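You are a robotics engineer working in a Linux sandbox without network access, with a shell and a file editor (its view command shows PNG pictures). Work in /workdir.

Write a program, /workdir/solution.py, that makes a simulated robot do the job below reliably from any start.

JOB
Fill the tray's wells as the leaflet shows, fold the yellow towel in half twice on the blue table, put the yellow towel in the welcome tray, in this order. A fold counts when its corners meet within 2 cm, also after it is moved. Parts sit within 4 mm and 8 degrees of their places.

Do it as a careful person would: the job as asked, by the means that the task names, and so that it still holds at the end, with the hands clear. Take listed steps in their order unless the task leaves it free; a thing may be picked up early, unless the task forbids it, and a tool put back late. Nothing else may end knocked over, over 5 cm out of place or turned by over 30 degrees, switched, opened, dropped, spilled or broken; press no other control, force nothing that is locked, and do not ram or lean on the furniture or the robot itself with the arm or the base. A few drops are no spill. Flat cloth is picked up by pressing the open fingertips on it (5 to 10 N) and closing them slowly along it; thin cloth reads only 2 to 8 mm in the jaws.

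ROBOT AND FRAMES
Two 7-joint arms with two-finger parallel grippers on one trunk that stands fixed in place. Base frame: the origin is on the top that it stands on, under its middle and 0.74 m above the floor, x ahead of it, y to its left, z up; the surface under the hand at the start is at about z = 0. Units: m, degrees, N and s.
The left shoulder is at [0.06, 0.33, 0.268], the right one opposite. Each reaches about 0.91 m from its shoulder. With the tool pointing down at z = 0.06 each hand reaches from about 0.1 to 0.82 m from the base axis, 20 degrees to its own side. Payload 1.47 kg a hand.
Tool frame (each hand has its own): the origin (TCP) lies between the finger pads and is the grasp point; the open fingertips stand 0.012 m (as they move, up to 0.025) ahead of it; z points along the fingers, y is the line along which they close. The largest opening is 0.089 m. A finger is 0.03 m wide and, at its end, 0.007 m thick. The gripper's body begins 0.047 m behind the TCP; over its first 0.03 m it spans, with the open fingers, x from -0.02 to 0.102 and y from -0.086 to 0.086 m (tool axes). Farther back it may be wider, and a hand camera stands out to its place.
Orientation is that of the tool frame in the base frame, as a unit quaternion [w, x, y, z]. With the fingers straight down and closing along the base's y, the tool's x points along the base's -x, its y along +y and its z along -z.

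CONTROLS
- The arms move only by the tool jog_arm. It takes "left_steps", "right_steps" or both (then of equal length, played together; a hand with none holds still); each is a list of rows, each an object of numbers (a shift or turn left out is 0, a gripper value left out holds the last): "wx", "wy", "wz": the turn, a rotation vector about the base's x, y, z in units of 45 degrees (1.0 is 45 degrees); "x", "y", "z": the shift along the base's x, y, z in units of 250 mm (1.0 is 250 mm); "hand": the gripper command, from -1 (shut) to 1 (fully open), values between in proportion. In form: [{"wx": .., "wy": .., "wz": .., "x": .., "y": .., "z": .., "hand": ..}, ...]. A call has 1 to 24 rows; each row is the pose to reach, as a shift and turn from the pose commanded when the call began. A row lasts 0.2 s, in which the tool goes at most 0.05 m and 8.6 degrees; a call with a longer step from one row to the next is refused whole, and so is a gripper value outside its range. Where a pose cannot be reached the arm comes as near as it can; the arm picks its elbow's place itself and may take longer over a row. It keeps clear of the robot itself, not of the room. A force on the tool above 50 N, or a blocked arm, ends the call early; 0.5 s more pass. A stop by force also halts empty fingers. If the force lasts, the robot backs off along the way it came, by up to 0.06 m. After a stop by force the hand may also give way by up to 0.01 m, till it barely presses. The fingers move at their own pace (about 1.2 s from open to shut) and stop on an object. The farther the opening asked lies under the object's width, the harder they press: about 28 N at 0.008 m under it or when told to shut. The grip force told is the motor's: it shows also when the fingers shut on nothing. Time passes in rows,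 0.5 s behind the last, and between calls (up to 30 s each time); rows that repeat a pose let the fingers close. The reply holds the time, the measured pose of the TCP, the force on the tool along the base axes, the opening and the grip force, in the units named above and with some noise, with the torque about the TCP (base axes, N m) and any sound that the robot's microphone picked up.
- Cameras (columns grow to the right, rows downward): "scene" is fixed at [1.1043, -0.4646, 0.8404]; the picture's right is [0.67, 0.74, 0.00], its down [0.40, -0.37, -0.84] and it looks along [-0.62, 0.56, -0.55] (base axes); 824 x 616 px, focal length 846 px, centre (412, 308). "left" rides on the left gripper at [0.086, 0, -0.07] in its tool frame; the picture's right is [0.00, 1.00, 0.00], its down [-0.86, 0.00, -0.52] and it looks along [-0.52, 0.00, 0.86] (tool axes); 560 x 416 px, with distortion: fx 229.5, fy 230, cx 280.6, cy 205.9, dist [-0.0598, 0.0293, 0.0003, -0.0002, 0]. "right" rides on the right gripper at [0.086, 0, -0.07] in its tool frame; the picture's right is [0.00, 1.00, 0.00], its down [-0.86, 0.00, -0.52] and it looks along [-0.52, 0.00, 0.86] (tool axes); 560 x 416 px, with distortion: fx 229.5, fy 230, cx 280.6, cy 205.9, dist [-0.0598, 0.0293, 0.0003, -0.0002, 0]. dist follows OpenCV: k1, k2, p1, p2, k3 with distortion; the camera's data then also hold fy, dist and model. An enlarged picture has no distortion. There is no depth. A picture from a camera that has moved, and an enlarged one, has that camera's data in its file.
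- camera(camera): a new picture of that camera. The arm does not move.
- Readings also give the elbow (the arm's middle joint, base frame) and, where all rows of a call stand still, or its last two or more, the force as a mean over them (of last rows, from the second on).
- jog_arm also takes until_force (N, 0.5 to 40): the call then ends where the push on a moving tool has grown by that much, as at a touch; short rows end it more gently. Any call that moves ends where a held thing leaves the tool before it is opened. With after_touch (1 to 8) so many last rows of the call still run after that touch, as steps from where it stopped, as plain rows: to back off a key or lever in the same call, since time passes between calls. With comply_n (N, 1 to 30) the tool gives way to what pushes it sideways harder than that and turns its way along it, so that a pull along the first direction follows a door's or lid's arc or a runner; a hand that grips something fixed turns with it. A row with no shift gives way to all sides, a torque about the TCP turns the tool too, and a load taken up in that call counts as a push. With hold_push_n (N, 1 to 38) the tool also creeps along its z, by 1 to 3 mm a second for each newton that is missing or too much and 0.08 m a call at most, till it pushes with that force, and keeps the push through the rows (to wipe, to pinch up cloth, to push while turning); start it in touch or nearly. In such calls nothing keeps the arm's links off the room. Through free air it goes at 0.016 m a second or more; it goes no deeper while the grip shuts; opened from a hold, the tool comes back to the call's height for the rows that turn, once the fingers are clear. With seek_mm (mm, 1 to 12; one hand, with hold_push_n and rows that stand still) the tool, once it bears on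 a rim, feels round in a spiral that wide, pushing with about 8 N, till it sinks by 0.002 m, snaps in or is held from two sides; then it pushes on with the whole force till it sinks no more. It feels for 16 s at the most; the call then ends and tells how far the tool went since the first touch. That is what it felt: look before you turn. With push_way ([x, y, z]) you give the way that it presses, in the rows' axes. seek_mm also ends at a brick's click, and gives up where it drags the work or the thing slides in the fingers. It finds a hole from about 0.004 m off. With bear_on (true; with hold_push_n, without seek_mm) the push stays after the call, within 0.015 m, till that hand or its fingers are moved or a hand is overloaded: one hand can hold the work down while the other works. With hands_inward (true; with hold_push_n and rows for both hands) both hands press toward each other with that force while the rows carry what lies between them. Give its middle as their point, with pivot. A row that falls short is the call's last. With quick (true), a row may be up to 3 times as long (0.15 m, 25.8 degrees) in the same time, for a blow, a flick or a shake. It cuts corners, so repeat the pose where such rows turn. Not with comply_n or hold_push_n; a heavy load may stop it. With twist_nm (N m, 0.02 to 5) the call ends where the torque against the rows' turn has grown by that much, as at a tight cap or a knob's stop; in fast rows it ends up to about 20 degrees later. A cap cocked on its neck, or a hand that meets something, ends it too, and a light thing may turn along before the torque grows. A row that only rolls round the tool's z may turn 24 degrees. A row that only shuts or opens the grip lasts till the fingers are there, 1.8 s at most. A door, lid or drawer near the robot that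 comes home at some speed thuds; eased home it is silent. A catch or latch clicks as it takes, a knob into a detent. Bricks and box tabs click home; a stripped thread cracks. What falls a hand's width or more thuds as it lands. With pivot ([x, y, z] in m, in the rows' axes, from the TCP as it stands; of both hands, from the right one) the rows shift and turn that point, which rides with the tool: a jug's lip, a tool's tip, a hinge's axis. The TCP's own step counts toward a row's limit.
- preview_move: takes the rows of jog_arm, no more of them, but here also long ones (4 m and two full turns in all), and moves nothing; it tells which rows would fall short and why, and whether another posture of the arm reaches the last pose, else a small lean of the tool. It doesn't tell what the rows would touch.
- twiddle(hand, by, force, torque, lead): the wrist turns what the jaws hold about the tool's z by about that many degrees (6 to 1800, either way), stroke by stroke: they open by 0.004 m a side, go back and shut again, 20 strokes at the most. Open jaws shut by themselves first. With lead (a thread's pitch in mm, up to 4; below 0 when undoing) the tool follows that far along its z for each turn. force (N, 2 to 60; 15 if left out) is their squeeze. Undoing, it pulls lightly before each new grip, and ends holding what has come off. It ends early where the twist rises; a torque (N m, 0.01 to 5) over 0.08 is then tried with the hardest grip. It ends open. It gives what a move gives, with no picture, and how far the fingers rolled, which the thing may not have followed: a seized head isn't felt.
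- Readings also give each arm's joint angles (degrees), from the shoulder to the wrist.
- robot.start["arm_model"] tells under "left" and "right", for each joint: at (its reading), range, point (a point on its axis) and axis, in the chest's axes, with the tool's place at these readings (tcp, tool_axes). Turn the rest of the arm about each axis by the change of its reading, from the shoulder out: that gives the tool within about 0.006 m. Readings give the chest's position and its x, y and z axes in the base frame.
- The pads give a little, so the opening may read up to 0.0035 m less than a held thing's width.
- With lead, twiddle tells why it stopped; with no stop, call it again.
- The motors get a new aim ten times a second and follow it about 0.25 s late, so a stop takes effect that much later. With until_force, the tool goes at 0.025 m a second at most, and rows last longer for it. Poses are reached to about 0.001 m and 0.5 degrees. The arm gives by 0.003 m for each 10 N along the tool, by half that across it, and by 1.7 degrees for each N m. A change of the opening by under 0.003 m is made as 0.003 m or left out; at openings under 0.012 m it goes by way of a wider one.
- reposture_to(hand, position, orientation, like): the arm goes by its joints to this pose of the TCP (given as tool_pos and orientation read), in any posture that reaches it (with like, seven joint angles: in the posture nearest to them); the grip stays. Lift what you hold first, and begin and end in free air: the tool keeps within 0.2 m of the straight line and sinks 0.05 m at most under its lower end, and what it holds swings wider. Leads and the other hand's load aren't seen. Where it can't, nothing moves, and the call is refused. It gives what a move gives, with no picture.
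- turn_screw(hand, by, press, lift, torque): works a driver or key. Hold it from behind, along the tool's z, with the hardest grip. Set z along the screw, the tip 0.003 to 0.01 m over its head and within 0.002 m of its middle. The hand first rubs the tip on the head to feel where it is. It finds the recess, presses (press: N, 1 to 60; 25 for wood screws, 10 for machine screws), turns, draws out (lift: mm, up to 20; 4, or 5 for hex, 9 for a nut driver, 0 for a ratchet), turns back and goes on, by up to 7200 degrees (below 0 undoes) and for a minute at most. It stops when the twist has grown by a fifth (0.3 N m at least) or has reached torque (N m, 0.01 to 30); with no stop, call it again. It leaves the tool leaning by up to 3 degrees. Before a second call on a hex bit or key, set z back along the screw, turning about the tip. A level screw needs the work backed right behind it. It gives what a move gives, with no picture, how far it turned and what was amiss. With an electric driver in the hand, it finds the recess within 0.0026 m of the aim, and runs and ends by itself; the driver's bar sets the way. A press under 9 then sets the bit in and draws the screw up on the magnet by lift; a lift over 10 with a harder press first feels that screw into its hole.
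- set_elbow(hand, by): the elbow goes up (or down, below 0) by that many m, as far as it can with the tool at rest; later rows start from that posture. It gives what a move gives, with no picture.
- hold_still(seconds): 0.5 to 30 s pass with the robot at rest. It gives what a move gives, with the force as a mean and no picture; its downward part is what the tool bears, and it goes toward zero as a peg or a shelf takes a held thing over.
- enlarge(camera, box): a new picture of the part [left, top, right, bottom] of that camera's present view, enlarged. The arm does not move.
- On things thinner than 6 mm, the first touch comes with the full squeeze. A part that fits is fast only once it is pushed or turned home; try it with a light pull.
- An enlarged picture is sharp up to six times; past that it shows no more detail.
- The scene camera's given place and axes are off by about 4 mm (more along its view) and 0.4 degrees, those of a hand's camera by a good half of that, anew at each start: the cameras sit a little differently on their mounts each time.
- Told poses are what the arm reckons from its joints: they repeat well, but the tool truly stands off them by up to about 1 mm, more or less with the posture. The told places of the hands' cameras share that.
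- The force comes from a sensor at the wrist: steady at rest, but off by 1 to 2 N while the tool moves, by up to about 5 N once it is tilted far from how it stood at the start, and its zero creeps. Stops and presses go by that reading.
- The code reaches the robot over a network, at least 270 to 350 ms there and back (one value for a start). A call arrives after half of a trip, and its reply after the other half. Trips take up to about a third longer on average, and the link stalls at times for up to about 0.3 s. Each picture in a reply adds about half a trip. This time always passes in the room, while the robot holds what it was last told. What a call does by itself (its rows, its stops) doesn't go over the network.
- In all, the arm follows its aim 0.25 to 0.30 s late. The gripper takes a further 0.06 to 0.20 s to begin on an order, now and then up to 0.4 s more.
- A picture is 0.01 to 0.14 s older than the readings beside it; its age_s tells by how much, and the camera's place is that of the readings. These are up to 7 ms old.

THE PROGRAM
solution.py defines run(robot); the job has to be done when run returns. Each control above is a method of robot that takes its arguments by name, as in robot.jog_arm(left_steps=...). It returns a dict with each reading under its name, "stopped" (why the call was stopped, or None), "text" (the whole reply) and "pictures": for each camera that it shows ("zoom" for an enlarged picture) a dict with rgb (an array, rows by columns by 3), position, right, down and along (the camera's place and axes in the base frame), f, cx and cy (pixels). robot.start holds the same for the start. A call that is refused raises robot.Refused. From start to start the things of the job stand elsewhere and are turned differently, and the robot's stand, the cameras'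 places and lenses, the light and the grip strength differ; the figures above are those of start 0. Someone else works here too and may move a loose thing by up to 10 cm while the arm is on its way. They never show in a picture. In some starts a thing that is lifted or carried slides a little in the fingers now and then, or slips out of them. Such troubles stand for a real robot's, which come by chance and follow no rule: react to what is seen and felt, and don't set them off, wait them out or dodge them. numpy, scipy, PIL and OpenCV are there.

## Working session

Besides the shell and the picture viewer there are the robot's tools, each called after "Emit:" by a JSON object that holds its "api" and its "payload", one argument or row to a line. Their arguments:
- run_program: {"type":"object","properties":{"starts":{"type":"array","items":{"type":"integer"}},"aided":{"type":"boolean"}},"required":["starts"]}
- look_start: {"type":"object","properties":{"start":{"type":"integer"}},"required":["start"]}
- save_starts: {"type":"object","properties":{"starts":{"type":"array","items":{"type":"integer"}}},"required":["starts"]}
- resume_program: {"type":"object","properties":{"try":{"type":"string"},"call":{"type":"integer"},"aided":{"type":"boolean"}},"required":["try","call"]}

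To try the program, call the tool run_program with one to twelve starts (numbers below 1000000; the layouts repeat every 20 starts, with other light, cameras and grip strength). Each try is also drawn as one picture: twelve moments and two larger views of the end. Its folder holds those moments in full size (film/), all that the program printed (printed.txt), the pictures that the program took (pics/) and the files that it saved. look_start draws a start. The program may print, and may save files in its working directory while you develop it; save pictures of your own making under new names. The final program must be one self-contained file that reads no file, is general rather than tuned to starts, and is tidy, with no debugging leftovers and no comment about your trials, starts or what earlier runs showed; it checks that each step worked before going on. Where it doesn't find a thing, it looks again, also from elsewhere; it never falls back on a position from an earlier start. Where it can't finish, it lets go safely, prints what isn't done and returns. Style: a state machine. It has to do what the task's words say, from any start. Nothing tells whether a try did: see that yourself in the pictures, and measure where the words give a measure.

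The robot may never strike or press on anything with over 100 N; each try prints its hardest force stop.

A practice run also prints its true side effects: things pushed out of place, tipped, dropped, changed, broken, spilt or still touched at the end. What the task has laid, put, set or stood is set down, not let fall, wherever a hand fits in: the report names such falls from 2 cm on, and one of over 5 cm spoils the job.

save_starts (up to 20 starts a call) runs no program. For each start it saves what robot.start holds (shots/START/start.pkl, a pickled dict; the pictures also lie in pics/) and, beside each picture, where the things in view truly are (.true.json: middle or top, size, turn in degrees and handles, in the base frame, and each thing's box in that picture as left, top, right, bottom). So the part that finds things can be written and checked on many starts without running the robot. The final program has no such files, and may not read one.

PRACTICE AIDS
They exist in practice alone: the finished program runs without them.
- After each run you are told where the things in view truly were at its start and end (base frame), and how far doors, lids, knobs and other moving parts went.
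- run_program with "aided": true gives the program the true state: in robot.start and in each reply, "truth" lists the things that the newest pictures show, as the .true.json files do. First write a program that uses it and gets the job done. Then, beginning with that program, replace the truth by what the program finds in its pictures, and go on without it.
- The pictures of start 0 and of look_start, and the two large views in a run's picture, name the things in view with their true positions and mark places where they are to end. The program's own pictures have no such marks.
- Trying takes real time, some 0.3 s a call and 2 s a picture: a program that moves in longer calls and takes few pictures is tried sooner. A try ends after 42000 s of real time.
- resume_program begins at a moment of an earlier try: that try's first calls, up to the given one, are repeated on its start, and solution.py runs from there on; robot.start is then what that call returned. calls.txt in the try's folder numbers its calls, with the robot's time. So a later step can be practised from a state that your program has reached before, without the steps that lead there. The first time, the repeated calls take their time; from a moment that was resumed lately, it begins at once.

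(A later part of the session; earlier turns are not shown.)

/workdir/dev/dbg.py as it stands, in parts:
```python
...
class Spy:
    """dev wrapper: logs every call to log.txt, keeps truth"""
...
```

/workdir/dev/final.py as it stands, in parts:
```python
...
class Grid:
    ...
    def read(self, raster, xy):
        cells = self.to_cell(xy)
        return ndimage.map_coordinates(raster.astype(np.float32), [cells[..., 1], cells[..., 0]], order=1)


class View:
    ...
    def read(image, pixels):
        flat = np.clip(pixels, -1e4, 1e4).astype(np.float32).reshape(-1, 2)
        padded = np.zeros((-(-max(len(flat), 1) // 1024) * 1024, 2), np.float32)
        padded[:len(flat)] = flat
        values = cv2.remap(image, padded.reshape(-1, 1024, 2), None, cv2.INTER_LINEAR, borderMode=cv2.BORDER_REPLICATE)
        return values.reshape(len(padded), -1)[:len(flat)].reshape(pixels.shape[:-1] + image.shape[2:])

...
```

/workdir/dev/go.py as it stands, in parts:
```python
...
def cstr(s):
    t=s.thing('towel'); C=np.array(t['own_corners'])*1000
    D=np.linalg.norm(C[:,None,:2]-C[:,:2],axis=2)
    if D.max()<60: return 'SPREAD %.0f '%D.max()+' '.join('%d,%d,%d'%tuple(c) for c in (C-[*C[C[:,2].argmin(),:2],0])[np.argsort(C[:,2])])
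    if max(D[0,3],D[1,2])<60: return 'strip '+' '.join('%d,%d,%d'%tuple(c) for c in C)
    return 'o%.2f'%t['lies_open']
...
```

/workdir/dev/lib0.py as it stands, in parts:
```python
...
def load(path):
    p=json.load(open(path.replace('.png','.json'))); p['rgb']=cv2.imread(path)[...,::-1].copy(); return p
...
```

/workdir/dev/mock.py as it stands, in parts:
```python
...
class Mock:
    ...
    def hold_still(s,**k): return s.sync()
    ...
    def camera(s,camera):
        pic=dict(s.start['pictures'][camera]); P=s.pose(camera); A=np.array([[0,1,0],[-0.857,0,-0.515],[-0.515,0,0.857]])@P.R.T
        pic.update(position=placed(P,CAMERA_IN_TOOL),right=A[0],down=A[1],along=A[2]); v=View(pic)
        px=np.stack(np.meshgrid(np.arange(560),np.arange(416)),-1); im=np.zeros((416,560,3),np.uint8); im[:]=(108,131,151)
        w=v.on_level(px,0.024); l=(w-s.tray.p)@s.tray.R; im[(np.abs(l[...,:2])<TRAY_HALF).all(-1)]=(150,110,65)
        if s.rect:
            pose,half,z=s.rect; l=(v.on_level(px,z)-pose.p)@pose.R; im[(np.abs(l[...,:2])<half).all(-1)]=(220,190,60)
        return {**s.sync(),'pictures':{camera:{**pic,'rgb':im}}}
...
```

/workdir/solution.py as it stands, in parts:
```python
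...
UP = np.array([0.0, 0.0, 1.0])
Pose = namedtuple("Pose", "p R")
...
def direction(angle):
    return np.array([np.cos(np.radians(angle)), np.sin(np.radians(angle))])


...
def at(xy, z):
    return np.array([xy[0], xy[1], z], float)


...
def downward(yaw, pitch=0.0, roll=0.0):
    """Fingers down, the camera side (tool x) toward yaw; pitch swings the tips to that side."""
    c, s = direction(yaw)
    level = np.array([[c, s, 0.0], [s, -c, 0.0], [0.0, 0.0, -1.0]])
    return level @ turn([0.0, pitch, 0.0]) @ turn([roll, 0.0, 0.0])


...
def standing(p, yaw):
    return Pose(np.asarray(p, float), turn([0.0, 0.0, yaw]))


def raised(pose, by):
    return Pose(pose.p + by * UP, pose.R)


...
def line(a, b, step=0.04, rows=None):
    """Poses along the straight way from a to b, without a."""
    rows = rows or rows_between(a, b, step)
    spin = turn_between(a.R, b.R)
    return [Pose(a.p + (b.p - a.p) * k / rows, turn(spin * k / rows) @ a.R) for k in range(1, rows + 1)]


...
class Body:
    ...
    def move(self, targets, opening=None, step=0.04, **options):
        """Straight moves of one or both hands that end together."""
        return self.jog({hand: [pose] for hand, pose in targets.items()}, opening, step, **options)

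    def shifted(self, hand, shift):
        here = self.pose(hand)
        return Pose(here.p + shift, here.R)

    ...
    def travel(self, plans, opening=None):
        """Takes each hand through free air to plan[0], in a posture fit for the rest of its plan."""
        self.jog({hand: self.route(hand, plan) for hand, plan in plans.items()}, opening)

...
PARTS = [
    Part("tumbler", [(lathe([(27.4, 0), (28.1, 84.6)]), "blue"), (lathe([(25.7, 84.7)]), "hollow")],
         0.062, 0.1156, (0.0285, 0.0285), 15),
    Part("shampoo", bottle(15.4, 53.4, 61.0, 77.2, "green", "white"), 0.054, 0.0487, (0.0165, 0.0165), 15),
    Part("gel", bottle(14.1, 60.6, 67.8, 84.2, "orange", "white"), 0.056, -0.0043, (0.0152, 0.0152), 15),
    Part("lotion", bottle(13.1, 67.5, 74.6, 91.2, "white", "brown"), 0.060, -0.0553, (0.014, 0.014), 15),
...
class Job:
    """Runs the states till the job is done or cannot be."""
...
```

```bash
cd /workdir/dev; grep -n "^class Body" p1_motion.py; sed -n '/^class Body/,$p' p1_motion.py; cat p4_plan.py
```

```text
337:class Body:
class Body:
    """The robot's controls, in base-frame poses and openings."""

    def __init__(self, robot):
        self.robot = robot
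        self.state = robot.start
        chest = np.array(robot.start["chest position"])
        self.arms = {hand: ArmModel(hand, robot.start["arm_model"][hand], chest) for hand in HANDS}
        self.side_by_side = False    # while the hands move together, only the other arm's shoulder is in the way

    def is_parked(self, hand):
        return np.linalg.norm(self.pose(hand).p - PARKED[hand].p) < 0.02

    def arm(self, hand, alone=False):
        """The hand's arm model, with the other arm where it is now. Of an arm that will move, only the shoulder counts."""
        centres, radii, _ = self.arms[OTHER[hand]].balls(self.joints(OTHER[hand])[None])
        will_move = self.side_by_side or (alone and not self.is_parked(OTHER[hand]))
        some = slice(-2, None) if will_move else slice(None)
        self.arms[hand].neighbour = centres[0, some], radii[some]
        return self.arms[hand]

    def call(self, control, **arguments):
        try:
            reply = getattr(self.robot, control)(**arguments)
        except self.robot.Refused as refusal:
            raise OutOfReach(f"{control} was refused: {refusal}") from None
        if "left_tool_pos" in reply:
            self.state = reply
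        return reply

    def pose(self, hand):
        return Pose(np.array(self.state[hand + "_tool_pos"]), orientation_of(self.state[hand + "_orientation"]))

    def joints(self, hand):
        return np.array(self.state[hand + "_joint angles"])

    def opening(self, hand):
        return self.state[hand + "_opening"]

    def grip_force(self, hand):
        return self.state[hand + "_grasp_force"]

    def force(self, hand):
        return np.array(self.state[hand + "_ft_force"])

    def rows(self, hand, path, opening=None, here=None):
        here, rows, spin = here or self.pose(hand), [], np.zeros(3)
        for pose in path:
            short = turn_between(here.R, pose.R)
            spin = min((short, short - 360.0 * unit(short)), key=lambda way: np.linalg.norm(way - spin))
            values = np.concatenate([(pose.p - here.p) / 0.25, spin / 45.0])
            rows.append(dict(zip(("x", "y", "z", "wx", "wy", "wz"), values.tolist())))
            if opening is not None:
                rows[-1]["hand"] = self.grip_value(opening)
        return rows

    @staticmethod
    def grip_value(opening):
        return float(np.clip(2 * opening / FULL_OPENING - 1, -1, 1))

    def jog(self, paths, opening=None, step=0.048, **options):
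        """Plays the hands' paths together, in rows no longer than `step`. True if an until_force touch ended them."""
        fine = {hand: [self.pose(hand)] for hand in paths}
        for k in range(max(map(len, paths.values()))):
            aims = {hand: path[min(k, len(path) - 1)] for hand, path in paths.items()}
            rows = max(rows_between(fine[hand][-1], pose, step, 8.0) for hand, pose in aims.items())
            for hand, pose in aims.items():
                fine[hand] += line(fine[hand][-1], pose, rows=rows)
        for first in range(1, max(map(len, fine.values())), 24):
            parts = {hand: path[first:first + 24] for hand, path in fine.items()}
            steps = {hand + "_steps": self.rows(hand, part, opening, fine[hand][first - 1]) for hand, part in parts.items()}
            before = {hand: self.joints(hand) for hand in paths}
            stopped = self.call("jog_arm", **steps, **options)["stopped"]
            if stopped and "until_force" in options and "as was asked" in stopped:
                return True
            if stopped and "was blocked" in stopped:
                for hand in paths:
                    self.swing_back(hand, before[hand])
                raise OutOfReach(stopped.split(";")[0])
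            if stopped:
                raise Setback(stopped.split(";")[0])
            for hand, part in parts.items():
                if np.linalg.norm(self.pose(hand).p - part[-1].p) > 0.012:
                    raise OutOfReach(f"the {hand} hand fell short of its aim")
        return False

    def move(self, targets, opening=None, step=0.04, **options):
        """Straight moves of one or both hands that end together."""
        return self.jog({hand: [pose] for hand, pose in targets.items()}, opening, step, **options)

    def shifted(self, hand, shift):
        here = self.pose(hand)
        return Pose(here.p + shift, here.R)

    def grip(self, hands, opening):
        self.call("jog_arm", **{hand + "_steps": [{"hand": self.grip_value(opening)}] for hand in hands})

    def can_do(self, hand, path, spare=AMPLE):
        """Whether the arm can come in to path[0] and jog the rest in one posture, once the other is out of the way."""
        return len(self.arm(hand, alone=True).good_postures(way_in(hand, path), self.joints(hand), spare)) > 0

    def can_jog(self, hand, path, ask=True):
        """Whether the arm can jog this path from its present posture."""
        arm, q = self.arm(hand), self.joints(hand)[None]
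        if arm.trace(q, path)[1][0] < min(0.0, arm.margin(q)[0] - 0.003):
            return False
        if not ask or self.side_by_side:
            return True
        some = [path[k] for k in np.unique(np.linspace(0, len(path) - 1, 24).round().astype(int))]
        reply = self.call("preview_move", **{hand + "_steps": self.rows(hand, some)})
        return "fall short" not in reply["text"]

    def route(self, hand, plan):
        """A path to plan[0] that leaves the arm fit for the rest of the plan; it may change its posture first."""
        for wide in (False, True):
            path = arc(hand, self.pose(hand), plan[0], wide)
            if self.can_jog(hand, path + plan):
                return path
        way, tried = way_in(hand, plan), []
        for goal in self.arm(hand).good_postures(way, self.joints(hand)):
            if len(tried) < 4 and all(np.abs(goal - other).max() > 25.0 for other in tried):
                tried.append(goal)
                if self.reposture(hand, goal) and self.can_jog(hand, way):
                    return way[:len(way) - len(plan) + 1]
        raise OutOfReach(f"the {hand} arm has no safe way there")

    def travel(self, plans, opening=None):
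        """Takes each hand through free air to plan[0], in a posture fit for the rest of its plan."""
        self.jog({hand: self.route(hand, plan) for hand, plan in plans.items()}, opening)

    def come_clear(self, hand):
        """Jogs toward a free place, as far as the present posture allows."""
        here = self.pose(hand)
        free = staging(hand, here)
        if np.linalg.norm(here.p - free.p) < 0.1 and here.p[2] > 0.2:
            return
        above = Pose(at(here.p, free.p[2]), here.R)
        ways = [arc(hand, here, free), line(here, above) + arc(hand, above, free)]
        parts = [way[:n] for way in ways for n in range(1, len(way) + 1) if self.can_jog(hand, way[:n], ask=False)]
        if parts:
            self.jog({hand: max(parts, key=lambda part: 3 * part[-1].p[2] - np.linalg.norm(part[-1].p - free.p))})

    def reposture(self, hand, goal):
        """Goes by the joints to this posture, from a free place. True if it got there."""
        self.come_clear(hand)
        arm = self.arm(hand)
        route, splits = arm.joint_route(self.joints(hand), goal), 3
        if route is None:
            return False
        while route:
            try:
                self.go_by_joints(hand, route[0])
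                route.pop(0)
            except OutOfReach:
                if not splits:
                    return False
                route, splits = [(self.joints(hand) + route[0]) / 2] + route, splits - 1
        return True

    def go_by_joints(self, hand, q):
        _, _, (p,), (R,) = self.arms[hand].forward(q[None])
        x, y, z, w = Rotation.from_matrix(R).as_quat().tolist()
        stopped = self.call("reposture_to", hand=hand, position=p.tolist(), orientation=[w, x, y, z], like=q.tolist())["stopped"]
        if stopped:
            raise Setback(stopped.split(";")[0])

    def swing_back(self, hand, before):
        """Brings an elbow that has strayed into something back to where it was, with the tool a little higher."""
        arm, aim = self.arm(hand), raised(self.pose(hand), 0.02)
        way = arm.solve(np.linspace(self.joints(hand), before, 4)[1:], aim, rounds=6)[0]
        if arm.margin(way[-1:])[0] > arm.margin(self.joints(hand)[None])[0] + AMPLE:
            for q in way:
                self.go_by_joints(hand, q)
from p3c_find import *
#<
# ----------------------------------------------------------------------------
# Planning how a part is taken and set down
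# ----------------------------------------------------------------------------

CLEAR_HEIGHT = 0.115         # what is higher than this passes over all parts
SPARE_OPENING = 0.022
TRAY_SHIFT = 0.032           # how far the tray is pushed if a well lies too near the arm's base
# The tool's pitches against a part's axis: to take it standing, to stand it up, and to lay it down elsewhere
FROM_ABOVE = (0, -8, -12, -24, 12, 24, 36, -36)
SLANTED = (55, -45, 45, 65, -35, 35)
CROSSWISE = (80, -80, 95, -95, 115, -115, 140, -140)

# hold: the tool's pose in the part's frame; width: the part's in the jaws; goal: the pose where it is set down;
# direct: whether the arm can keep one posture all the way
Carry = namedtuple("Carry", "part hand hold width goal into_well direct")


def finger_balls(opening):
    levels = [(tip_reach(opening) - 0.006, 0.004, 0.006), (0.002, 0.006, 0.007), (-0.016, 0.01, 0.01), (-0.036, 0.02, 0.014)]
    return np.array([[x * (0.015 - radius), side * (opening / 2 + out), z, radius]
                     for z, out, radius in levels for side in (-1, 1) for x in (-1, 1)])


def hand_room(tool, opening, pillars):
    """The least gap between the hand and the pillars or the furniture."""
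    balls = np.vstack([finger_balls(opening), HAND_BALLS])
    points = placed(tool, balls[:, :3])
    gaps = np.minimum(pillar_gaps(points, pillars), furniture_gaps(points + 0.012 * UP))
    return float((gaps - balls[:, 3]).min())


def open_for(width):
    return min(width + SPARE_OPENING, 0.085)


def over(tool, lowest):
    """The tool raised so far that a point now at the height `lowest` is clear of all parts."""
    return raised(tool, CLEAR_HEIGHT - lowest)


def tip_height(tool):
    return placed(tool, [[-0.015, 0.0, 0.025], [0.015, 0.0, 0.025]])[:, 2].min()


def pick_path(tool):
    hover = over(tool, tip_height(tool))
    return [hover] + polyline([hover, tool, over(tool, 0.0)])


def set_path(tool):
    hover = over(tool, 0.0)
    return [hover] + line(hover, tool)


def holds(part, pose, hand, pillars, pitches):
    """Ways to take the part where it is, the best first, as (hold, width)."""
    lying = not is_upright(pose)
    floor = placed(pose, part.points)[:, 2].min()
    options = []
    for pitch in pitches:
        for spin in np.arange(0.0, 360.0, min(part.step, 90)):
            hold = Pose((0.55 * part.height if lying else part.grip_height) * UP, downward(spin, pitch))
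            tool = compose(pose, hold)
            if abs(tool.R[2, 1]) > 0.13 or tool.R[2, 2] > -0.5:
                continue
            tool = raised(tool, max(0.0, floor + 0.002 - tip_height(tool)))
            width = part.width(hold.R[:, 1])
            room = hand_room(tool, open_for(width), pillars)
            wrist = abs(wrap(heading(tool.R[:, 1]) + 90.0 - azimuth(hand, tool.p)))
            if room > 0.0:
                merit = 4 * min(room, 0.014) - 1e-4 * wrist - 1e-3 * abs(abs(pitch) - 45 * lying) + 0.1 * width
                options.append((merit, compose(inverse(pose), tool), width))
    return [option[1:] for option in sorted(options, key=lambda option: -option[0])]


def well_goals(part, tray, hold, width, pillars):
    """Poses of the part in its well for this hold, those first that let the camera see the well."""
    if not -0.45 < hold.R[2, 0] < 0.25:
        return []
    options = []
    for spin in np.arange(0.0, 360.0, part.step):
        goal = seat(part, tray, spin)
        tool = compose(goal, hold)
        room = hand_room(tool, width + 0.012, pillars)
        aside = abs(wrap(heading(tool.R[:, 1]) + 90.0 - heading(-tray.R[:, 1])))
        if room > 0.002:
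            options.append((4 * min(room, 0.012) - 2e-4 * aside, goal))
    return [goal for _, goal in sorted(options, key=lambda option: -option[0])]


def well_in_reach(body, part, tray, pillars, shunned, spare):
    """Whether the left hand can set the part into its well with any hold."""
    some_holds = [Pose(part.grip_height * UP, downward(spin, pitch)) for pitch in FROM_ABOVE for spin in (90.0, 0.0)]
    tools = (compose(goal, hold) for hold in some_holds for goal in well_goals(part, tray, hold, part.width(hold.R[:, 1]), pillars))
    return any(not shunned("left", tool) and body.can_do("left", set_path(tool), spare) for tool in tools)


def tray_pushes(part, tray):
    """Paths on which the open fingers push the tray by its rim, from inside, so that this well leaves the arm's base."""
    outward = inverse(tray).R @ at(seat(part, tray).p[:2] - SHOULDER["left"], 0.0)
    way = np.array(max([1.0, 0.0], [0.0, 1.0], [0.0, -1.0], key=lambda way: outward[:2] @ way))
    for forward, facing in itertools.product((0.0, 0.02, 0.04), (0.0, 180.0)):
        inside = way * (TRAY_HALF - 0.035) + [forward * abs(way[1]), 0.0]
        stations = [(0.0, 0.14), (0.0, 0.03), (0.012 + TRAY_SHIFT, 0.03), (TRAY_SHIFT, 0.03), (TRAY_SHIFT, 0.14)]
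        yield [compose(tray, Pose(at(inside + by * way, z), downward(heading(way) + facing))) for by, z in stations]


def resting(part, hold):
    """The part at rest over the origin: standing if the fingers then point down, else lying."""
    lying = [turn(angle * unit(at(hold.R[:, 1], 0.0))) for angle in (90, -90)]
    R = np.eye(3) if hold.R[2, 2] < -0.3 else min(lying, key=lambda R: (R @ hold.R)[2, 2])
    return Pose(at(-R @ part.middle, -(part.points @ R[2]).min()), R)


def table_goals(part, hold, hand, pillars):
    """Free places in the table's middle where the left hand can take a part well."""
    rest = resting(part, hold)
    spots = Grid((0.31, -0.03), (0.2, 0.36), 0.02).points(0.0).reshape(-1, 3)
    room = np.minimum(pillar_gaps(spots, pillars), 0.085)
    goals = []
    for spot in spots[np.argsort(np.linalg.norm(spots - [0.33, 0.0, 0.0], axis=1) - 8 * room)[:4]]:
        for wrist in (0, 30, -30, 60, -60, 150, -150, 100, -100):
            goal = compose(standing(spot, azimuth(hand, spot) + wrist - heading(hold.R[:, 1]) - 90.0), rest)
            if hand_room(compose(goal, hold), 0.08, pillars) > 0.006:
                goals.append(goal)
    return goals


def carry_path(hand, take, put):
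    lift, lower = pick_path(take), set_path(put)
    return lift + arc(hand, lift[-1], lower[0]) + lower[1:]


def plan_carry(body, part, pose, tray, pillars, shunned, spare, aside=False):
    """Straight into the well if the left hand can do that, else (or if told `aside`) to a better place on the table."""
    known = {}

    def can_set(hand, tool):
        key = (hand, *np.round(tool.p, 3), *np.round(tool.R.ravel(), 2))
        if key not in known:
            known[key] = not shunned(hand, tool) and body.can_do(hand, set_path(tool), spare)
        return known[key]

    def options(hand, into_well, pitches):
        for hold, width in holds(part, pose, hand, pillars, pitches):
            tool = compose(pose, hold)
            goals = well_goals(part, tray, hold, width, pillars) if into_well else table_goals(part, hold, hand, pillars)
            if goals and not shunned(hand, tool) and body.can_do(hand, pick_path(tool), spare):
                feasible = (goal for goal in goals if can_set(hand, compose(goal, hold)))
                yield from (Carry(part, hand, hold, width, goal, into_well, False) for goal in itertools.islice(feasible, 3))

    hands = sorted(HANDS, key=lambda hand: abs(np.linalg.norm(pose.p[:2] - SHOULDER[hand]) - 0.45))
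    ways = [(hand, False, pitches) for pitches in ([FROM_ABOVE] if is_upright(pose) else [SLANTED, CROSSWISE]) for hand in hands]
    if is_upright(pose) and not aside:
        ways.insert(0, ("left", True, FROM_ABOVE))
    for hand, into_well, pitches in ways:
        if np.linalg.norm(pose.p[:2] - SHOULDER[hand]) > 0.8:
            continue
        first = None
        for carry in itertools.islice(options(hand, into_well, pitches), 24):
            if body.can_do(hand, carry_path(hand, compose(pose, carry.hold), compose(carry.goal, carry.hold)), spare):
                return carry._replace(direct=True)
            first = first or carry
        if first:
            return first
    return None
```

Emit:
{"api": "save_starts", "payload": {
  "starts": [68,63]
}}

```text
shots/68: start.pkl, pics/000_scene.true.json, pics/000_right.true.json, pics/000_left.true.json
shots/63: start.pkl, pics/000_scene.true.json, pics/000_right.true.json, pics/000_left.true.json
```

```bash
cd /workdir/dev; cat dbg.py | head -60; cat > x34.py <<'E'
from go import *
def run(robot):
    s=Spy(robot); st=pickle.load(open('/workdir/shots/68/start.pkl','rb')); job=Job(s,st); b=job.body; sc=job.scene; T=job.towel
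    sc.tray=standing([0.294,0.602,0],17.0); sc.seated=list(PARTS)
    def tell(tag):
        s.camera(camera='scene')
        try: print(tag,cstr(s))
        except StopIteration:
            s.camera(camera='left'); print(tag,cstr(s))
    tell('before')
    corner=np.array([0.366,0.738]); u,v=direction(17.0),direction(107.0)
    for inset,force in ((0.012,4),(0.025,8)):
        spot=corner-inset*(u+v)
        pose=Pose(at(spot,0.13),downward(60.0))
        b.travel({'left':[pose]+line(pose,raised(pose,-0.09))},0.0)
        b.move({'left':raised(pose,-0.055)})
        b.move({'left':raised(pose,-0.1)},until_force=force)
        print('z',b.pose('left').p.round(4),b.force('left')); tell('pressed')
        b.move({'left':pose}); s.hold_still(seconds=1); tell('lifted')
    # stroke outward
    a=Pose(at(corner-0.05*(u+v),0.13),downward(62.0)); b.move({'left':a}); b.move({'left':raised(a,-0.06)}); b.move({'left':raised(a,-0.1)},until_force=1.5)
    print('z',b.pose('left').p.round(4))
    b.move({'left':b.shifted('left',at(0.04*(u+v),0.001))},step=0.008); tell('stroked')
    b.move({'left':b.shifted('left',0.07*UP)}); s.hold_still(seconds=1); tell('lifted')
E
printf "import sys\nsys.path.insert(0,'/workdir/dev')\nfrom x34 import run\n" > ../solution.py
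```

```text
import time, numpy as np, pickle, json, os
class Spy:
    """dev wrapper: logs every call to log.txt, keeps truth"""
    def __init__(s,robot):
        s._r=robot; s.start=robot.start; s.Refused=robot.Refused; s.t0=time.time(); s.f=open('log.txt','w'); s.truth={}; s.n=0; s.last=robot.start; s._tr(robot.start); s.lastpic=None
    def _tr(s,r):
        for t in r.get('truth') or []: s.truth[t['name']]=t
    def thing(s,n): return next(t for k,t in s.truth.items() if n in k)
    def log(s,*a): print(*a,file=s.f,flush=True)
    def __getattr__(s,name):
        def f(**k):
            s.n+=1
            d={a:(len(v) if a.endswith('steps') else v) for a,v in k.items() if a not in('like','orientation','position')}
            try: r=getattr(s._r,name)(**k)
            except s.Refused as e: s.log(s.n,name,d,'REFUSED',e); raise
            s._tr(r); x=''
            if 'left_tool_pos' in r:
                s.last=r
                for h in ('left','right'):
                    if h+'_steps' in k or k.get('hand')==h: x+=f" |{h[0]} {r[h+'_tool_pos']} o={r[h+'_opening']} F={r[h+'_ft_force']} e={r[h+'_elbow'][0]:.2f}"
            ex=[l[:150] for l in r['text'].split('\n') if any(w in l for w in ['reach','sound','heard','short','stopped','first touch','hardest'])]
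            s.log(f"{s.n} t={s.last['t']:.0f}/{time.time()-s.t0:.0f}",name,d,x,*ex)
            if r.get('pictures') and r.get('truth'):
                import glob
                fs=sorted(glob.glob('pics/*.png'))
                if fs: json.dump(r['truth'],open(fs[-1].replace('.png','.true.json'),'w'))
            if s.corner_zoom and name=='camera' and k['camera']!='scene': s.zoom_corner(k['camera'],r)
            if s.watch and name=='jog_arm': s.zoom(s.last[s.watch+'_tool_pos'])
            return r
        return f
    corner_zoom=False
    def zoom_corner(s,cam,r):
        from p2_view import View
        try: C=np.array(s.thing('towel')['own_corners'])
        except StopIteration: return
        v=View(r['pictures'][cam]); d=np.linalg.norm(C-v.position,axis=1); p=C[d<d.min()+0.05].mean(0)
        if d.min()<0.26 and v.sees(p,30):
            c=np.clip(v.project(p),[72,54],[488,362]); s.enlarge(camera=cam,box=[int(c[0]-72),int(c[1]-54),int(c[0]+72),int(c[1]+54)])
    watch=None; scene=None; half=0.15
    def zoom(s,p,half=None):
        from p2_view import View
        if s.scene is None: s.scene=View(s.camera(camera='scene')['pictures']['scene'])
        v=s.scene; p=np.array(p)-[0,0,0.03]; c=v.project(p); h=(half or s.half)*v.focal[0]/np.linalg.norm(p-v.position)
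        c=np.clip(c,[h*4/3,h],[824-h*4/3,616-h])
        s.enlarge(camera='scene',box=[int(c[0]-h*4/3),int(c[1]-h),int(c[0]+h*4/3),int(c[1]+h)])
        try: s.log('[C',(np.array(s.thing('towel')['own_corners'])*1000).round().astype(int).tolist())
        except StopIteration: pass
    def towel(s,m='',cam='scene',show=True):
        s.camera(camera=cam); t=s.thing('towel'); C=np.array(t['own_corners'])
        msg=f"[{s.last['t']:.0f}/{time.time()-s.t0:.0f}] {m} C={(C*1000).round().astype(int).tolist()} open={t['lies_open']} top={t['top_z']} o={s.last['left_opening']},{s.last['right_opening']}"
        s.log(msg)
        if show: print(msg,flush=True)
        return C
```

Emit:
{"api": "resume_program", "payload": {
  "try": "064_start68",
  "call": 333,
  "aided": true
}}

```text
start 68: the program ran to its end; ended at 671 s after 25 calls; force stops 0; side effects: none; picture: runs/066_start68/film.png
truly, at the start (base frame, m): oak welcome tray middle [0.257, 0.594, 0.017], turned 16.0 degrees; blue tooth tumbler middle [0.359, -0.006, 0.043], turned -116.0 degrees; little shampoo bottle middle [0.235, -0.139, 0.039], turned -123.0 degrees; little gel bottle middle [0.471, 0.075, 0.043], turned -102.0 degrees; little lotion bottle middle [0.066, 0.123, 0.046], turned 23.0 degrees; wrapped rose soap middle [0.377, -0.098, 0.031], turned -101.0 degrees; yellow towel middle [0.29, 0.237, 0.023], its own corners [[0.208, 0.178, 0.009], [0.306, 0.323, 0.003], [0.298, 0.262, 0.066], [0.364, 0.094, 0.003]], 26% lying open; blue table top [0.17, 0.3, 0.0], turned 90.0 degrees; welcome tray top [0.294, 0.604, 0.006], turned 16.0 degrees
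truly, at the end (base frame, m): oak welcome tray middle [0.294, 0.602, 0.017], turned 17.0 degrees; blue tooth tumbler middle [0.159, 0.68, 0.049], turned -141.0 degrees; little shampoo bottle middle [0.18, 0.617, 0.045], turned -133.0 degrees; little gel bottle middle [0.196, 0.567, 0.049], turned -142.0 degrees; little lotion bottle middle [0.21, 0.518, 0.052], turned -124.0 degrees; wrapped rose soap middle [0.228, 0.466, 0.037], turned 17.0 degrees; yellow towel middle [0.35, 0.653, 0.018], its own corners [[0.387, 0.775, 0.038], [0.383, 0.782, 0.009], [0.384, 0.778, 0.015], [0.384, 0.779, 0.022]], 25% lying open; blue table top [0.17, 0.3, 0.0], turned 90.0 degrees; welcome tray top [0.33, 0.613, 0.006], turned 17.0 degrees; welcome tray leaflet middle [-0.047, 0.688, 0.133], turned 90.0 degrees
before SPREAD 11 0,0,9 5,2,15 6,0,21 8,-8,33
z [0.3587 0.7236 0.0445] [-0.5 -0.3  2.6]
pressed SPREAD 9 0,0,8 5,2,10 6,1,14 7,-6,18
lifted SPREAD 11 0,0,9 5,1,15 6,0,21 7,-8,32
z [0.3497 0.7076 0.0442] [-0.3 -0.4  3.9]
pressed SPREAD 10 0,0,8 5,1,12 6,0,16 7,-7,20
lifted SPREAD 11 0,0,9 5,2,15 6,1,21 8,-7,32
z [0.3328 0.6759 0.0466]
stroked SPREAD 10 0,0,9 1,-4,15 1,-3,22 4,-9,38
lifted SPREAD 8 0,0,9 1,-4,15 1,-3,22 4,-7,38
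```

```bash
cd /workdir/dev; cat t48.py | head -30; for s in 55 56 57 58 59 60 61 62 64 68 72; do echo -n "$s: "; grep "^#" ../runs/064_start$s/log.txt | awk '{print $2}' | sed -n '/VIEW_TOWEL/,$p' | grep -v VIEW_TOWEL | cut -c1-6 | tr '\n' ' '; echo; done
```

```text
from t44 import *
from t31 import tray_of
def pics_by_state(run,s):
    d=f'/workdir/runs/{run}_start{s}'; fs=sorted([f for f in glob.glob(d+'/pics/*.png') if not os.path.basename(f).startswith('000')],key=lambda f:int(os.path.basename(f).split('_')[0])); k=-1; out=[]
    for l in open(d+'/log.txt'):
        w=l.split()
        if w[0]=='#': out.append((w[1],[]))
        if len(w)>2 and w[2] in('camera','enlarge') and 'REFUSED' not in l:
            k+=1
            if out and k<len(fs): out[-1][1].append(fs[k])
    return out
if __name__=='__main__':
  ims=[]
  for s in eval(sys.argv[2]):
    for st,fs in pics_by_state(sys.argv[1],s):
        if st=='FIRST_FOLD' and len(fs)>=4:
            fl,fr=fs[-2:]; C=np.array(thing(fr,'towel')['own_corners']); lo=C[np.argsort(C[:,2])[:2]]; lo=lo[np.argsort(-lo[:,1])]
            o=Outline([view_of(fl,mounts_for(s)),view_of(fr)],Grid((0.45,lo[:,1].mean()),(0.18,0.66),0.001),0.003)
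            L,R=o.corner_near(lo[0,:2],0.07),o.corner_near(lo[1,:2],0.07); P=o.points[o.between(R,L)][4:-4]
            res=P[:,0]-np.polyval(np.polyfit(P[:,1],P[:,0],2),P[:,1])
            print(s,(lo*1000).round().astype(int).tolist(),(L.p*1000).round(),(R.p*1000).round(),round(L.quality,2),round(R.quality,2),'res %.1f'%(1000*np.abs(res).max()),'bend %.0f'%np.abs(o.bends[o.between(R,L)][12:-12]).max(),o.real[o.between(R,L)].mean().round(2), 'contrast',np.percentile(o.grid.read(o.contrast,P[10:-10,None]-np.array([[d,0] for d in np.arange(0.012,0.06,0.004)])),[50,95]).round(1))
55: DRAW_O DRAW_O SPREAD FIRST_ CHECK_ SECOND CHECK_ SLIDE CHECK_ STOW CHECK_ CHECK_ 
56: DRAW_O DRAW_O SPREAD DRAW_O SPREAD DRAW_O SPREAD SPREAD DRAW_O RECOVE DRAW_O DRAW_O DRAW_O SPREAD SPREAD RECOVE DRAW_O SPREAD SPREAD DRAW_O SPREAD SPREAD SPREAD DRAW_O SPREAD FIRST_ CHECK_ SECOND CHECK_ SLIDE CHECK_ STOW CHECK_ CHECK_ 
57: DRAW_O DRAW_O DRAW_O DRAW_O SPREAD SPREAD DRAW_O DRAW_O SPREAD SPREAD FIRST_ CHECK_ SECOND CHECK_ SLIDE CHECK_ SLIDE CHECK_ STOW CHECK_ CHECK_ 
58: DRAW_O DRAW_O SPREAD DRAW_O SPREAD DRAW_O SPREAD SPREAD FIRST_ CHECK_ SECOND CHECK_ SLIDE CHECK_ STOW CHECK_ CHECK_ 
59: DRAW_O DRAW_O SPREAD DRAW_O SPREAD FIRST_ CHECK_ SECOND CHECK_ SLIDE CHECK_ STOW CHECK_ CHECK_ 
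60: DRAW_O DRAW_O SPREAD DRAW_O SPREAD FIRST_ DRAW_O SPREAD DRAW_O SPREAD SPREAD SPREAD SPREAD DRAW_O SPREAD FIRST_ CHECK_ SECOND CHECK_ SLIDE CHECK_ STOW CHECK_ CHECK_ 
61: DRAW_O DRAW_O SPREAD SPREAD FIRST_ CHECK_ SECOND CHECK_ SLIDE CHECK_ STOW CHECK_ CHECK_ 
62: DRAW_O DRAW_O SPREAD DRAW_O SPREAD FIRST_ CHECK_ SECOND CHECK_ SLIDE CHECK_ STOW CHECK_ CHECK_ 
64: DRAW_O DRAW_O DRAW_O DRAW_O SPREAD SPREAD FIRST_ CHECK_ DRAW_O SPREAD SPREAD DRAW_O SPREAD SPREAD DRAW_O SPREAD SPREAD DRAW_O SPREAD SPREAD DRAW_O SPREAD DRAW_O SPREAD SPREAD SPREAD DRAW_O SPREAD FIRST_ CHECK_ SECOND CHECK_ SLIDE CHECK_ STOW CHECK_ CHECK_ 
68: DRAW_O DRAW_O SPREAD DRAW_O SPREAD SPREAD FIRST_ CHECK_ SECOND CHECK_ SLIDE CHECK_ STOW CHECK_ CHECK_ 
72: DRAW_O DRAW_O SPREAD SPREAD SPREAD SPREAD DRAW_O SPREAD DRAW_O SPREAD SPREAD FIRST_ CHECK_ SECOND CHECK_ SLIDE CHECK_ STOW CHECK_ CHECK_ 
```

```bash
cd /workdir/runs; python3 - <<'E'
import glob,re,numpy as np
from collections import defaultdict
rows=[]
for f in sorted(glob.glob('*/printed.txt')+glob.glob('*/log.txt')):
    for l in open(f,errors='ignore'):
        m=re.search(r'C[= ](\[\[.*?\]\])',l)
        C=None
        if m:
            try: C=np.array(eval(m.group(1)),float)
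            except: pass
        m=re.search(r'strip ((?:-?\d+,-?\d+,-?\d+ ?){4})',l)
        if m: C=np.array([[int(x) for x in c.split(',')] for c in m.group(1).split()],float)
        if C is not None and C.shape==(4,3): rows.append((f.split('/')[0],C))
print(len(rows))
seen=set(); flat=defaultdict(list); strip=defaultdict(list); pack=defaultdict(list)
for f,C in rows:
    key=tuple((C[:,:2]//4).ravel())
    if key in seen: continue
    seen.add(key)
    D=np.linalg.norm(C[:,None,:2]-C[:,:2],axis=2)
    if C[:,2].max()>45: continue
    if abs(D[0,1]-495)<25 and abs(D[2,3]-495)<25 and abs(D[0,3]-300)<20 and abs(D[1,2]-300)<20:
        a,b=C[1]-C[0],C[3]-C[0]; flat[np.sign(a[0]*b[1]-a[1]*b[0])].append(C[:,2])
    elif D.max()<40: pack[tuple(np.argsort(C[:,2]))].append(C[:,2]-C[:,2].min())
    elif max(D[0,3],D[1,2])<30 and D[0,1]>440: strip[(C[0,2]>C[3,2],C[1,2]>C[2,2],C[0,1]>C[1,1])].append(C[:,2])
for name,d in (('flat',flat),('strip',strip),('pack',pack)):
    for k,v in d.items(): print(name,[int(x) for x in np.atleast_1d(k)],len(v),np.median(v,0),np.percentile(v,90,axis=0).round())
E
```

```text
151
strip [1, 1, 0] 11 [9. 9. 3. 3.] [10. 11.  5.  5.]
strip [0, 0, 0] 12 [3.  3.  9.  9.5] [ 3.  5. 10. 11.]
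strip [1, 1, 1] 1 [11.  9.  3.  4.] [11.  9.  3.  4.]
strip [0, 0, 1] 1 [ 3.  5. 10.  8.] [ 3.  5. 10.  8.]
pack [2, 1, 0, 3] 19 [11.  5.  0. 18.] [13.  6.  0. 20.]
pack [1, 2, 3, 0] 19 [20.  0.  6. 11.] [26.  0.  7. 15.]
pack [0, 3, 2, 1] 1 [ 0. 24. 11.  5.] [ 0. 24. 11.  5.]
```

```bash
cd /workdir/runs; grep -H "SPREAD [0-9]" */printed.txt | sed 's/printed.txt://; s/_start/ s/' | awk '{print}' | cut -c1-110 | tail -75
```

```text
037 s6/793 CPAC SPREAD 31 0,0,3 -5,8,9 4,-4,13 17,-14,27 >STOW
037 s6/805 CPAC SPREAD 31 0,0,3 -5,8,9 4,-4,13 17,-14,27 >STOW
037 s6/817 CPAC SPREAD 31 0,0,3 -5,8,9 4,-4,13 17,-14,27 >STOW
037 s6/829 CPAC SPREAD 31 0,0,3 -5,8,9 4,-4,13 17,-14,27 >STOW
037 s6/841 CPAC SPREAD 31 0,0,3 -5,8,9 4,-4,13 17,-14,27 >STOW
037 s6/853 CPAC SPREAD 31 0,0,3 -5,8,9 4,-4,13 17,-14,27 >STOW
037 s6/865 CPAC SPREAD 31 0,0,3 -5,8,9 4,-4,13 17,-14,27 >STOW
037 s6/880 CPAC SPREAD 31 0,0,3 -5,8,9 4,-4,13 17,-14,27 >STOW
037 s6/892 CPAC SPREAD 31 0,0,3 -5,8,9 4,-4,13 17,-14,27 >STOW
037 s6/904 CPAC SPREAD 31 0,0,3 -5,8,9 4,-4,13 17,-14,27 >STOW
037 s6/916 CPAC SPREAD 31 0,0,3 -5,8,9 4,-4,13 17,-14,27 >STOW
037 s6/928 CPAC SPREAD 31 0,0,3 -5,8,9 4,-4,13 17,-14,27 >STOW
037 s6/940 CPAC SPREAD 31 0,0,3 -5,8,9 4,-4,13 17,-14,27 >STOW
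037 s6/952 CPAC SPREAD 31 0,0,3 -5,8,9 4,-4,13 17,-14,27 >STOW
037 s6/964 CPAC SPREAD 31 0,0,3 -5,8,9 4,-4,13 17,-14,27 >STOW
037 s6/976 CPAC SPREAD 31 0,0,3 -5,8,9 4,-4,13 17,-14,27 >STOW
037 s6/988 CPAC SPREAD 31 0,0,3 -5,8,9 4,-4,13 17,-14,27 >STOW
037 s6/1000 CPAC SPREAD 31 0,0,3 -5,8,9 4,-4,13 17,-14,27 >STOW
037 s6/1012 CPAC SPREAD 31 0,0,3 -5,8,9 4,-4,13 17,-14,27 >STOW
037 s6/1024 CPAC SPREAD 31 0,0,3 -5,8,9 4,-4,13 17,-14,27 >STOW
037 s6/1036 CPAC SPREAD 31 0,0,3 -5,8,9 4,-4,13 17,-14,27 >STOW
037 s6/1048 CPAC SPREAD 31 0,0,3 -5,8,9 4,-4,13 17,-14,27 >STOW
037 s6/1060 CPAC SPREAD 31 0,0,3 -5,8,9 4,-4,13 17,-14,27 >STOW
037 s6/1072 CPAC SPREAD 31 0,0,3 -5,8,9 4,-4,13 17,-14,27 >STOW
037 s6/1084 CPAC SPREAD 31 0,0,3 -5,8,9 4,-4,13 17,-14,27 >STOW
037 s6/1096 CPAC SPREAD 31 0,0,3 -5,8,9 4,-4,13 17,-14,27 >STOW
037 s6/1108 CPAC SPREAD 31 0,0,3 -5,8,9 4,-4,13 17,-14,27 >STOW
037 s6/1120 CPAC SPREAD 31 0,0,3 -5,8,9 4,-4,13 17,-14,27 >STOW
037 s6/1132 CPAC SPREAD 31 0,0,3 -5,8,9 4,-4,13 17,-14,27 >STOW
037 s6/1144 CPAC SPREAD 31 0,0,3 -5,8,9 4,-4,13 17,-14,27 >STOW
037 s6/1156 CPAC SPREAD 31 0,0,3 -5,8,9 4,-4,13 17,-14,27 >STOW
037 s6/1168 CPAC SPREAD 31 0,0,3 -5,8,9 4,-4,13 17,-14,27 >STOW
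037 s6/1180 CPAC SPREAD 31 0,0,3 -5,8,9 4,-4,13 17,-14,27 >STOW
037 s6/1192 CPAC SPREAD 31 0,0,3 -5,8,9 4,-4,13 17,-14,27 >STOW
037 s6/1204 CPAC SPREAD 31 0,0,3 -5,8,9 4,-4,13 17,-14,27 >STOW
037 s6/1216 CPAC SPREAD 31 0,0,3 -5,8,9 4,-4,13 17,-14,27 >STOW
037 s7/575 CPAC SPREAD 13 0,0,3 0,5,9 -3,0,15 -4,-7,31 >STOW
039 s13/8 CPAC SPREAD 8 0,0,3 -3,7,8 3,1,12 -3,0,21 >STOW
040 s13/SPREAD 25 0,0,3 16,18,3 24,8,13 19,11,25 312
041 s13/SPREAD 13 0,0,3 3,-13,4 10,-2,10 6,-3,31 356
044 s20/254 CPAC SPREAD 11 0,0,3 -1,6,9 0,-1,14 -2,-5,27 >STOW
044 s20/268 VOWE SPREAD 11 0,0,3 -1,6,9 0,-1,14 -2,-5,27 >DRAW
044 s20/502 CPAC SPREAD 26 0,0,7 -16,-20,8 1,0,19 -2,-5,31 >STOW
044 s20/514 VOWE SPREAD 26 0,0,7 -16,-20,8 1,0,19 -2,-5,31 >DRAW
044 s21/334 CPAC SPREAD 13 0,0,3 -2,3,9 2,-1,12 -1,-10,31 >STOW
044 s21/349 VOWE SPREAD 13 0,0,3 -2,3,9 2,-1,12 -1,-10,31 >DRAW
044 s21/506 CPAC SPREAD 25 0,0,4 -3,4,12 -3,11,19 2,-13,21 >STOW
044 s23/344 CPAC SPREAD 8 0,0,3 2,8,9 4,1,14 0,1,24 >STOW
044 s23/359 VOWE SPREAD 8 0,0,3 2,8,9 4,1,14 0,1,24 >DRAW
044 s23/546 CPAC SPREAD 7 0,0,3 0,4,8 5,2,13 -1,-1,27 >STOW
044 s23/561 VOWE SPREAD 7 0,0,3 0,4,8 5,2,13 -1,-1,27 >DRAW
044 s26/270 CPAC SPREAD 11 0,0,3 -4,7,7 -2,0,14 -4,-4,26 >STOW
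044 s26/291 CSTO SPREAD 15 0,0,9 -3,5,13 -1,15,20 -4,13,31 >DONE
044 s28/243 CPAC SPREAD 7 0,0,3 -3,6,8 -2,3,14 -5,4,24 >STOW
044 s28/264 CSTO SPREAD 46 0,0,9 1,-6,10 -11,34,18 -16,37,28 >DONE
044 s29/273 CPAC SPREAD 16 0,0,3 -5,7,9 6,-3,14 5,-6,25 >STOW
044 s29/292 CSTO SPREAD 18 0,0,9 -11,-12,14 -18,2,19 -12,2,30 >DONE
045 s22/310 CPAC SPREAD 10 0,0,3 -3,8,8 1,-1,15 0,-1,25 >STOW
045 s25/261 CPAC SPREAD 8 0,0,3 -1,4,9 -1,3,15 -5,-3,28 >STOW
045 s30/397 CPAC SPREAD 10 0,0,3 -4,9,8 1,0,13 -6,1,29 >STOW
045 s32/279 CPAC SPREAD 10 0,0,4 -3,5,9 -7,2,15 -7,-4,29 >STOW
045 s35/310 CPAC SPREAD 9 0,0,3 5,7,8 7,6,14 3,0,28 >STOW
047 s27/267 CPAC SPREAD 11 0,0,3 -2,5,9 3,1,12 -3,-6,31 >SLID
047 s31/283 CPAC SPREAD 9 0,0,3 -3,9,8 -5,5,14 -5,1,26 >SLID
047 s33/242 CPAC SPREAD 14 0,0,4 -2,5,9 -4,0,15 -2,-9,29 >SLID
047 s34/277 CPAC SPREAD 20 0,0,3 -4,7,7 3,-12,15 -3,-9,22 >SLID
047 s36/266 CPAC SPREAD 9 0,0,4 -3,9,9 -7,3,15 -8,1,23 >SLID
047 s37/235 CPAC SPREAD 9 0,0,3 -3,8,10 -2,6,16 -4,-1,21 >SLID
066 s68/before SPREAD 11 0,0,9 5,2,15 6,0,21 8,-8,33
066 s68/pressed SPREAD 9 0,0,8 5,2,10 6,1,14 7,-6,18
066 s68/lifted SPREAD 11 0,0,9 5,1,15 6,0,21 7,-8,32
066 s68/pressed SPREAD 10 0,0,8 5,1,12 6,0,16 7,-7,20
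066 s68/lifted SPREAD 11 0,0,9 5,2,15 6,1,21 8,-7,32
066 s68/stroked SPREAD 10 0,0,9 1,-4,15 1,-3,22 4,-9,38
066 s68/lifted SPREAD 8 0,0,9 1,-4,15 1,-3,22 4,-7,38
```

```bash
cd /workdir/runs; python3 - <<'E'
import glob,re,numpy as np
for f in sorted(glob.glob('0[4-6]*/log.txt')):
    L=open(f,errors='ignore').read().split('\n')
    for i,l in enumerate(L):
        if 'held thing left' in l:
            m=re.search(r'\|(\w) (\[.*?\]) o=([\d.]+)',l)
            if not m: continue
            p=np.array(eval(m.group(2)))
            st=[x for x in L[:i] if x.startswith('#')]
            if not st or st[-1].split()[1] not in('TAKE','SEAT','SET_DOWN'): continue
            prev=[re.search(r'\|(\w) (\[.*?\]) o=([\d.]+)',x) for x in L[:i]]; prev=[x for x in prev if x][-1]
            nxt=None;states=[]
            for x in L[i:]:
                if x.startswith('#'): states.append(x.split()[1][:3])
                if "'until_force': 6" in x: nxt=re.search(r'\|(\w) (\[.*?\]) o=([\d.]+)',x); break
            q=np.array(eval(nxt.group(2))) if nxt else np.full(3,np.nan)
            print(f.split('/')[0],st[-1].split()[1],'w',prev.group(3),'from',np.round(eval(prev.group(2)),2),'lost',p.round(2),'next',q.round(3),'d',round(float(np.linalg.norm((q-p)[:2])),2),' '.join(s for s in states if s!='CHO')[:40])
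E
```

```text
044_start23 SEAT w 0.0285 from [0.33 0.01 0.17] lost [0.41 0.12 0.17] next [0.429 0.116 0.03 ] d 0.02 REC SEA TAK
045_start35 SEAT w 0.0281 from [ 0.17 -0.13  0.17] lost [0.41 0.32 0.17] next [0.474 0.269 0.031] d 0.08 REC SEA TAK
045_start35 SEAT w 0.0488 from [ 0.31 -0.13  0.17] lost [0.41 0.33 0.17] next [0.412 0.245 0.055] d 0.09 REC SEA TAK
056_start43 SEAT w 0.0301 from [0.46 0.03 0.17] lost [0.41 0.18 0.17] next [0.441 0.089 0.054] d 0.09 REC SEA TAK
056_start43 SEAT w 0.0256 from [ 0.18 -0.15  0.18] lost [ 0.37 -0.04  0.18] next [ 0.296 -0.033  0.03 ] d 0.08 REC SEA TAK
056_start43 TAKE w 0.0256 from [0.33 0.01 0.06] lost [0.33 0.01 0.17] next [ 0.304 -0.06   0.03 ] d 0.07 REC SEA TAK
056_start43 TAKE w 0.0256 from [ 0.3  -0.06  0.03] lost [ 0.3  -0.06  0.12] next [ 0.302 -0.056  0.03 ] d 0.01 REC SEA TAK
056_start43 SET_DOWN w 0.0259 from [ 0.3  -0.06  0.14] lost [ 0.33 -0.02  0.16] next [nan nan nan] d nan REC SEA SEA SEA SEA
057_start43 TAKE w 0.028 from [ 0.18 -0.26  0.06] lost [ 0.19 -0.26  0.17] next [ 0.187 -0.257  0.056] d 0.0 REC SEA TAK
057_start44 SEAT w 0.0279 from [ 0.33 -0.01  0.17] lost [0.41 0.28 0.17] next [0.412 0.283 0.03 ] d 0.01 REC SEA TAK
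057_start50 SEAT w 0.0488 from [ 0.42 -0.27  0.17] lost [0.41 0.01 0.17] next [ 0.41  -0.085  0.032] d 0.09 REC SEA TAK
064_start58 TAKE w 0.0301 from [ 0.4  -0.01  0.05] lost [ 0.4  -0.01  0.17] next [ 0.402 -0.007  0.054] d 0.0 REC SEA TAK
064_start58 TAKE w 0.0259 from [0.21 0.12 0.06] lost [0.21 0.12 0.17] next [0.146 0.153 0.033] d 0.07 REC SEA TAK
064_start58 TAKE w 0.0259 from [0.15 0.15 0.03] lost [0.15 0.15 0.14] next [0.159 0.147 0.03 ] d 0.01 REC SEA TAK
064_start58 TAKE w 0.0488 from [ 0.1  -0.04  0.05] lost [ 0.1  -0.04  0.17] next [ 0.094 -0.039  0.055] d 0.0 REC SEA TAK
064_start61 SEAT w 0.0281 from [ 0.37 -0.09  0.17] lost [0.41 0.22 0.17] next [0.468 0.096 0.03 ] d 0.14 REC SEA TAK
064_start63 SEAT w 0.0281 from [ 0.19 -0.26  0.17] lost [ 0.41 -0.07  0.17] next [nan nan nan] d nan REC SEA SEA TAK SEA SEA
064_start72 SEAT w 0.0284 from [0.46 0.14 0.26] lost [0.46 0.16 0.26] next [0.505 0.098 0.03 ] d 0.07 REC SEA TAK
064_start72 SET_DOWN w 0.0284 from [0.51 0.1  0.15] lost [ 0.34 -0.03  0.16] next [ 0.331 -0.069  0.03 ] d 0.04 REC SEA TAK
064_start72 TAKE w 0.0256 from [ 0.23 -0.02  0.06] lost [ 0.23 -0.02  0.15] next [ 0.218 -0.026  0.06 ] d 0.01 REC SEA TAK
```

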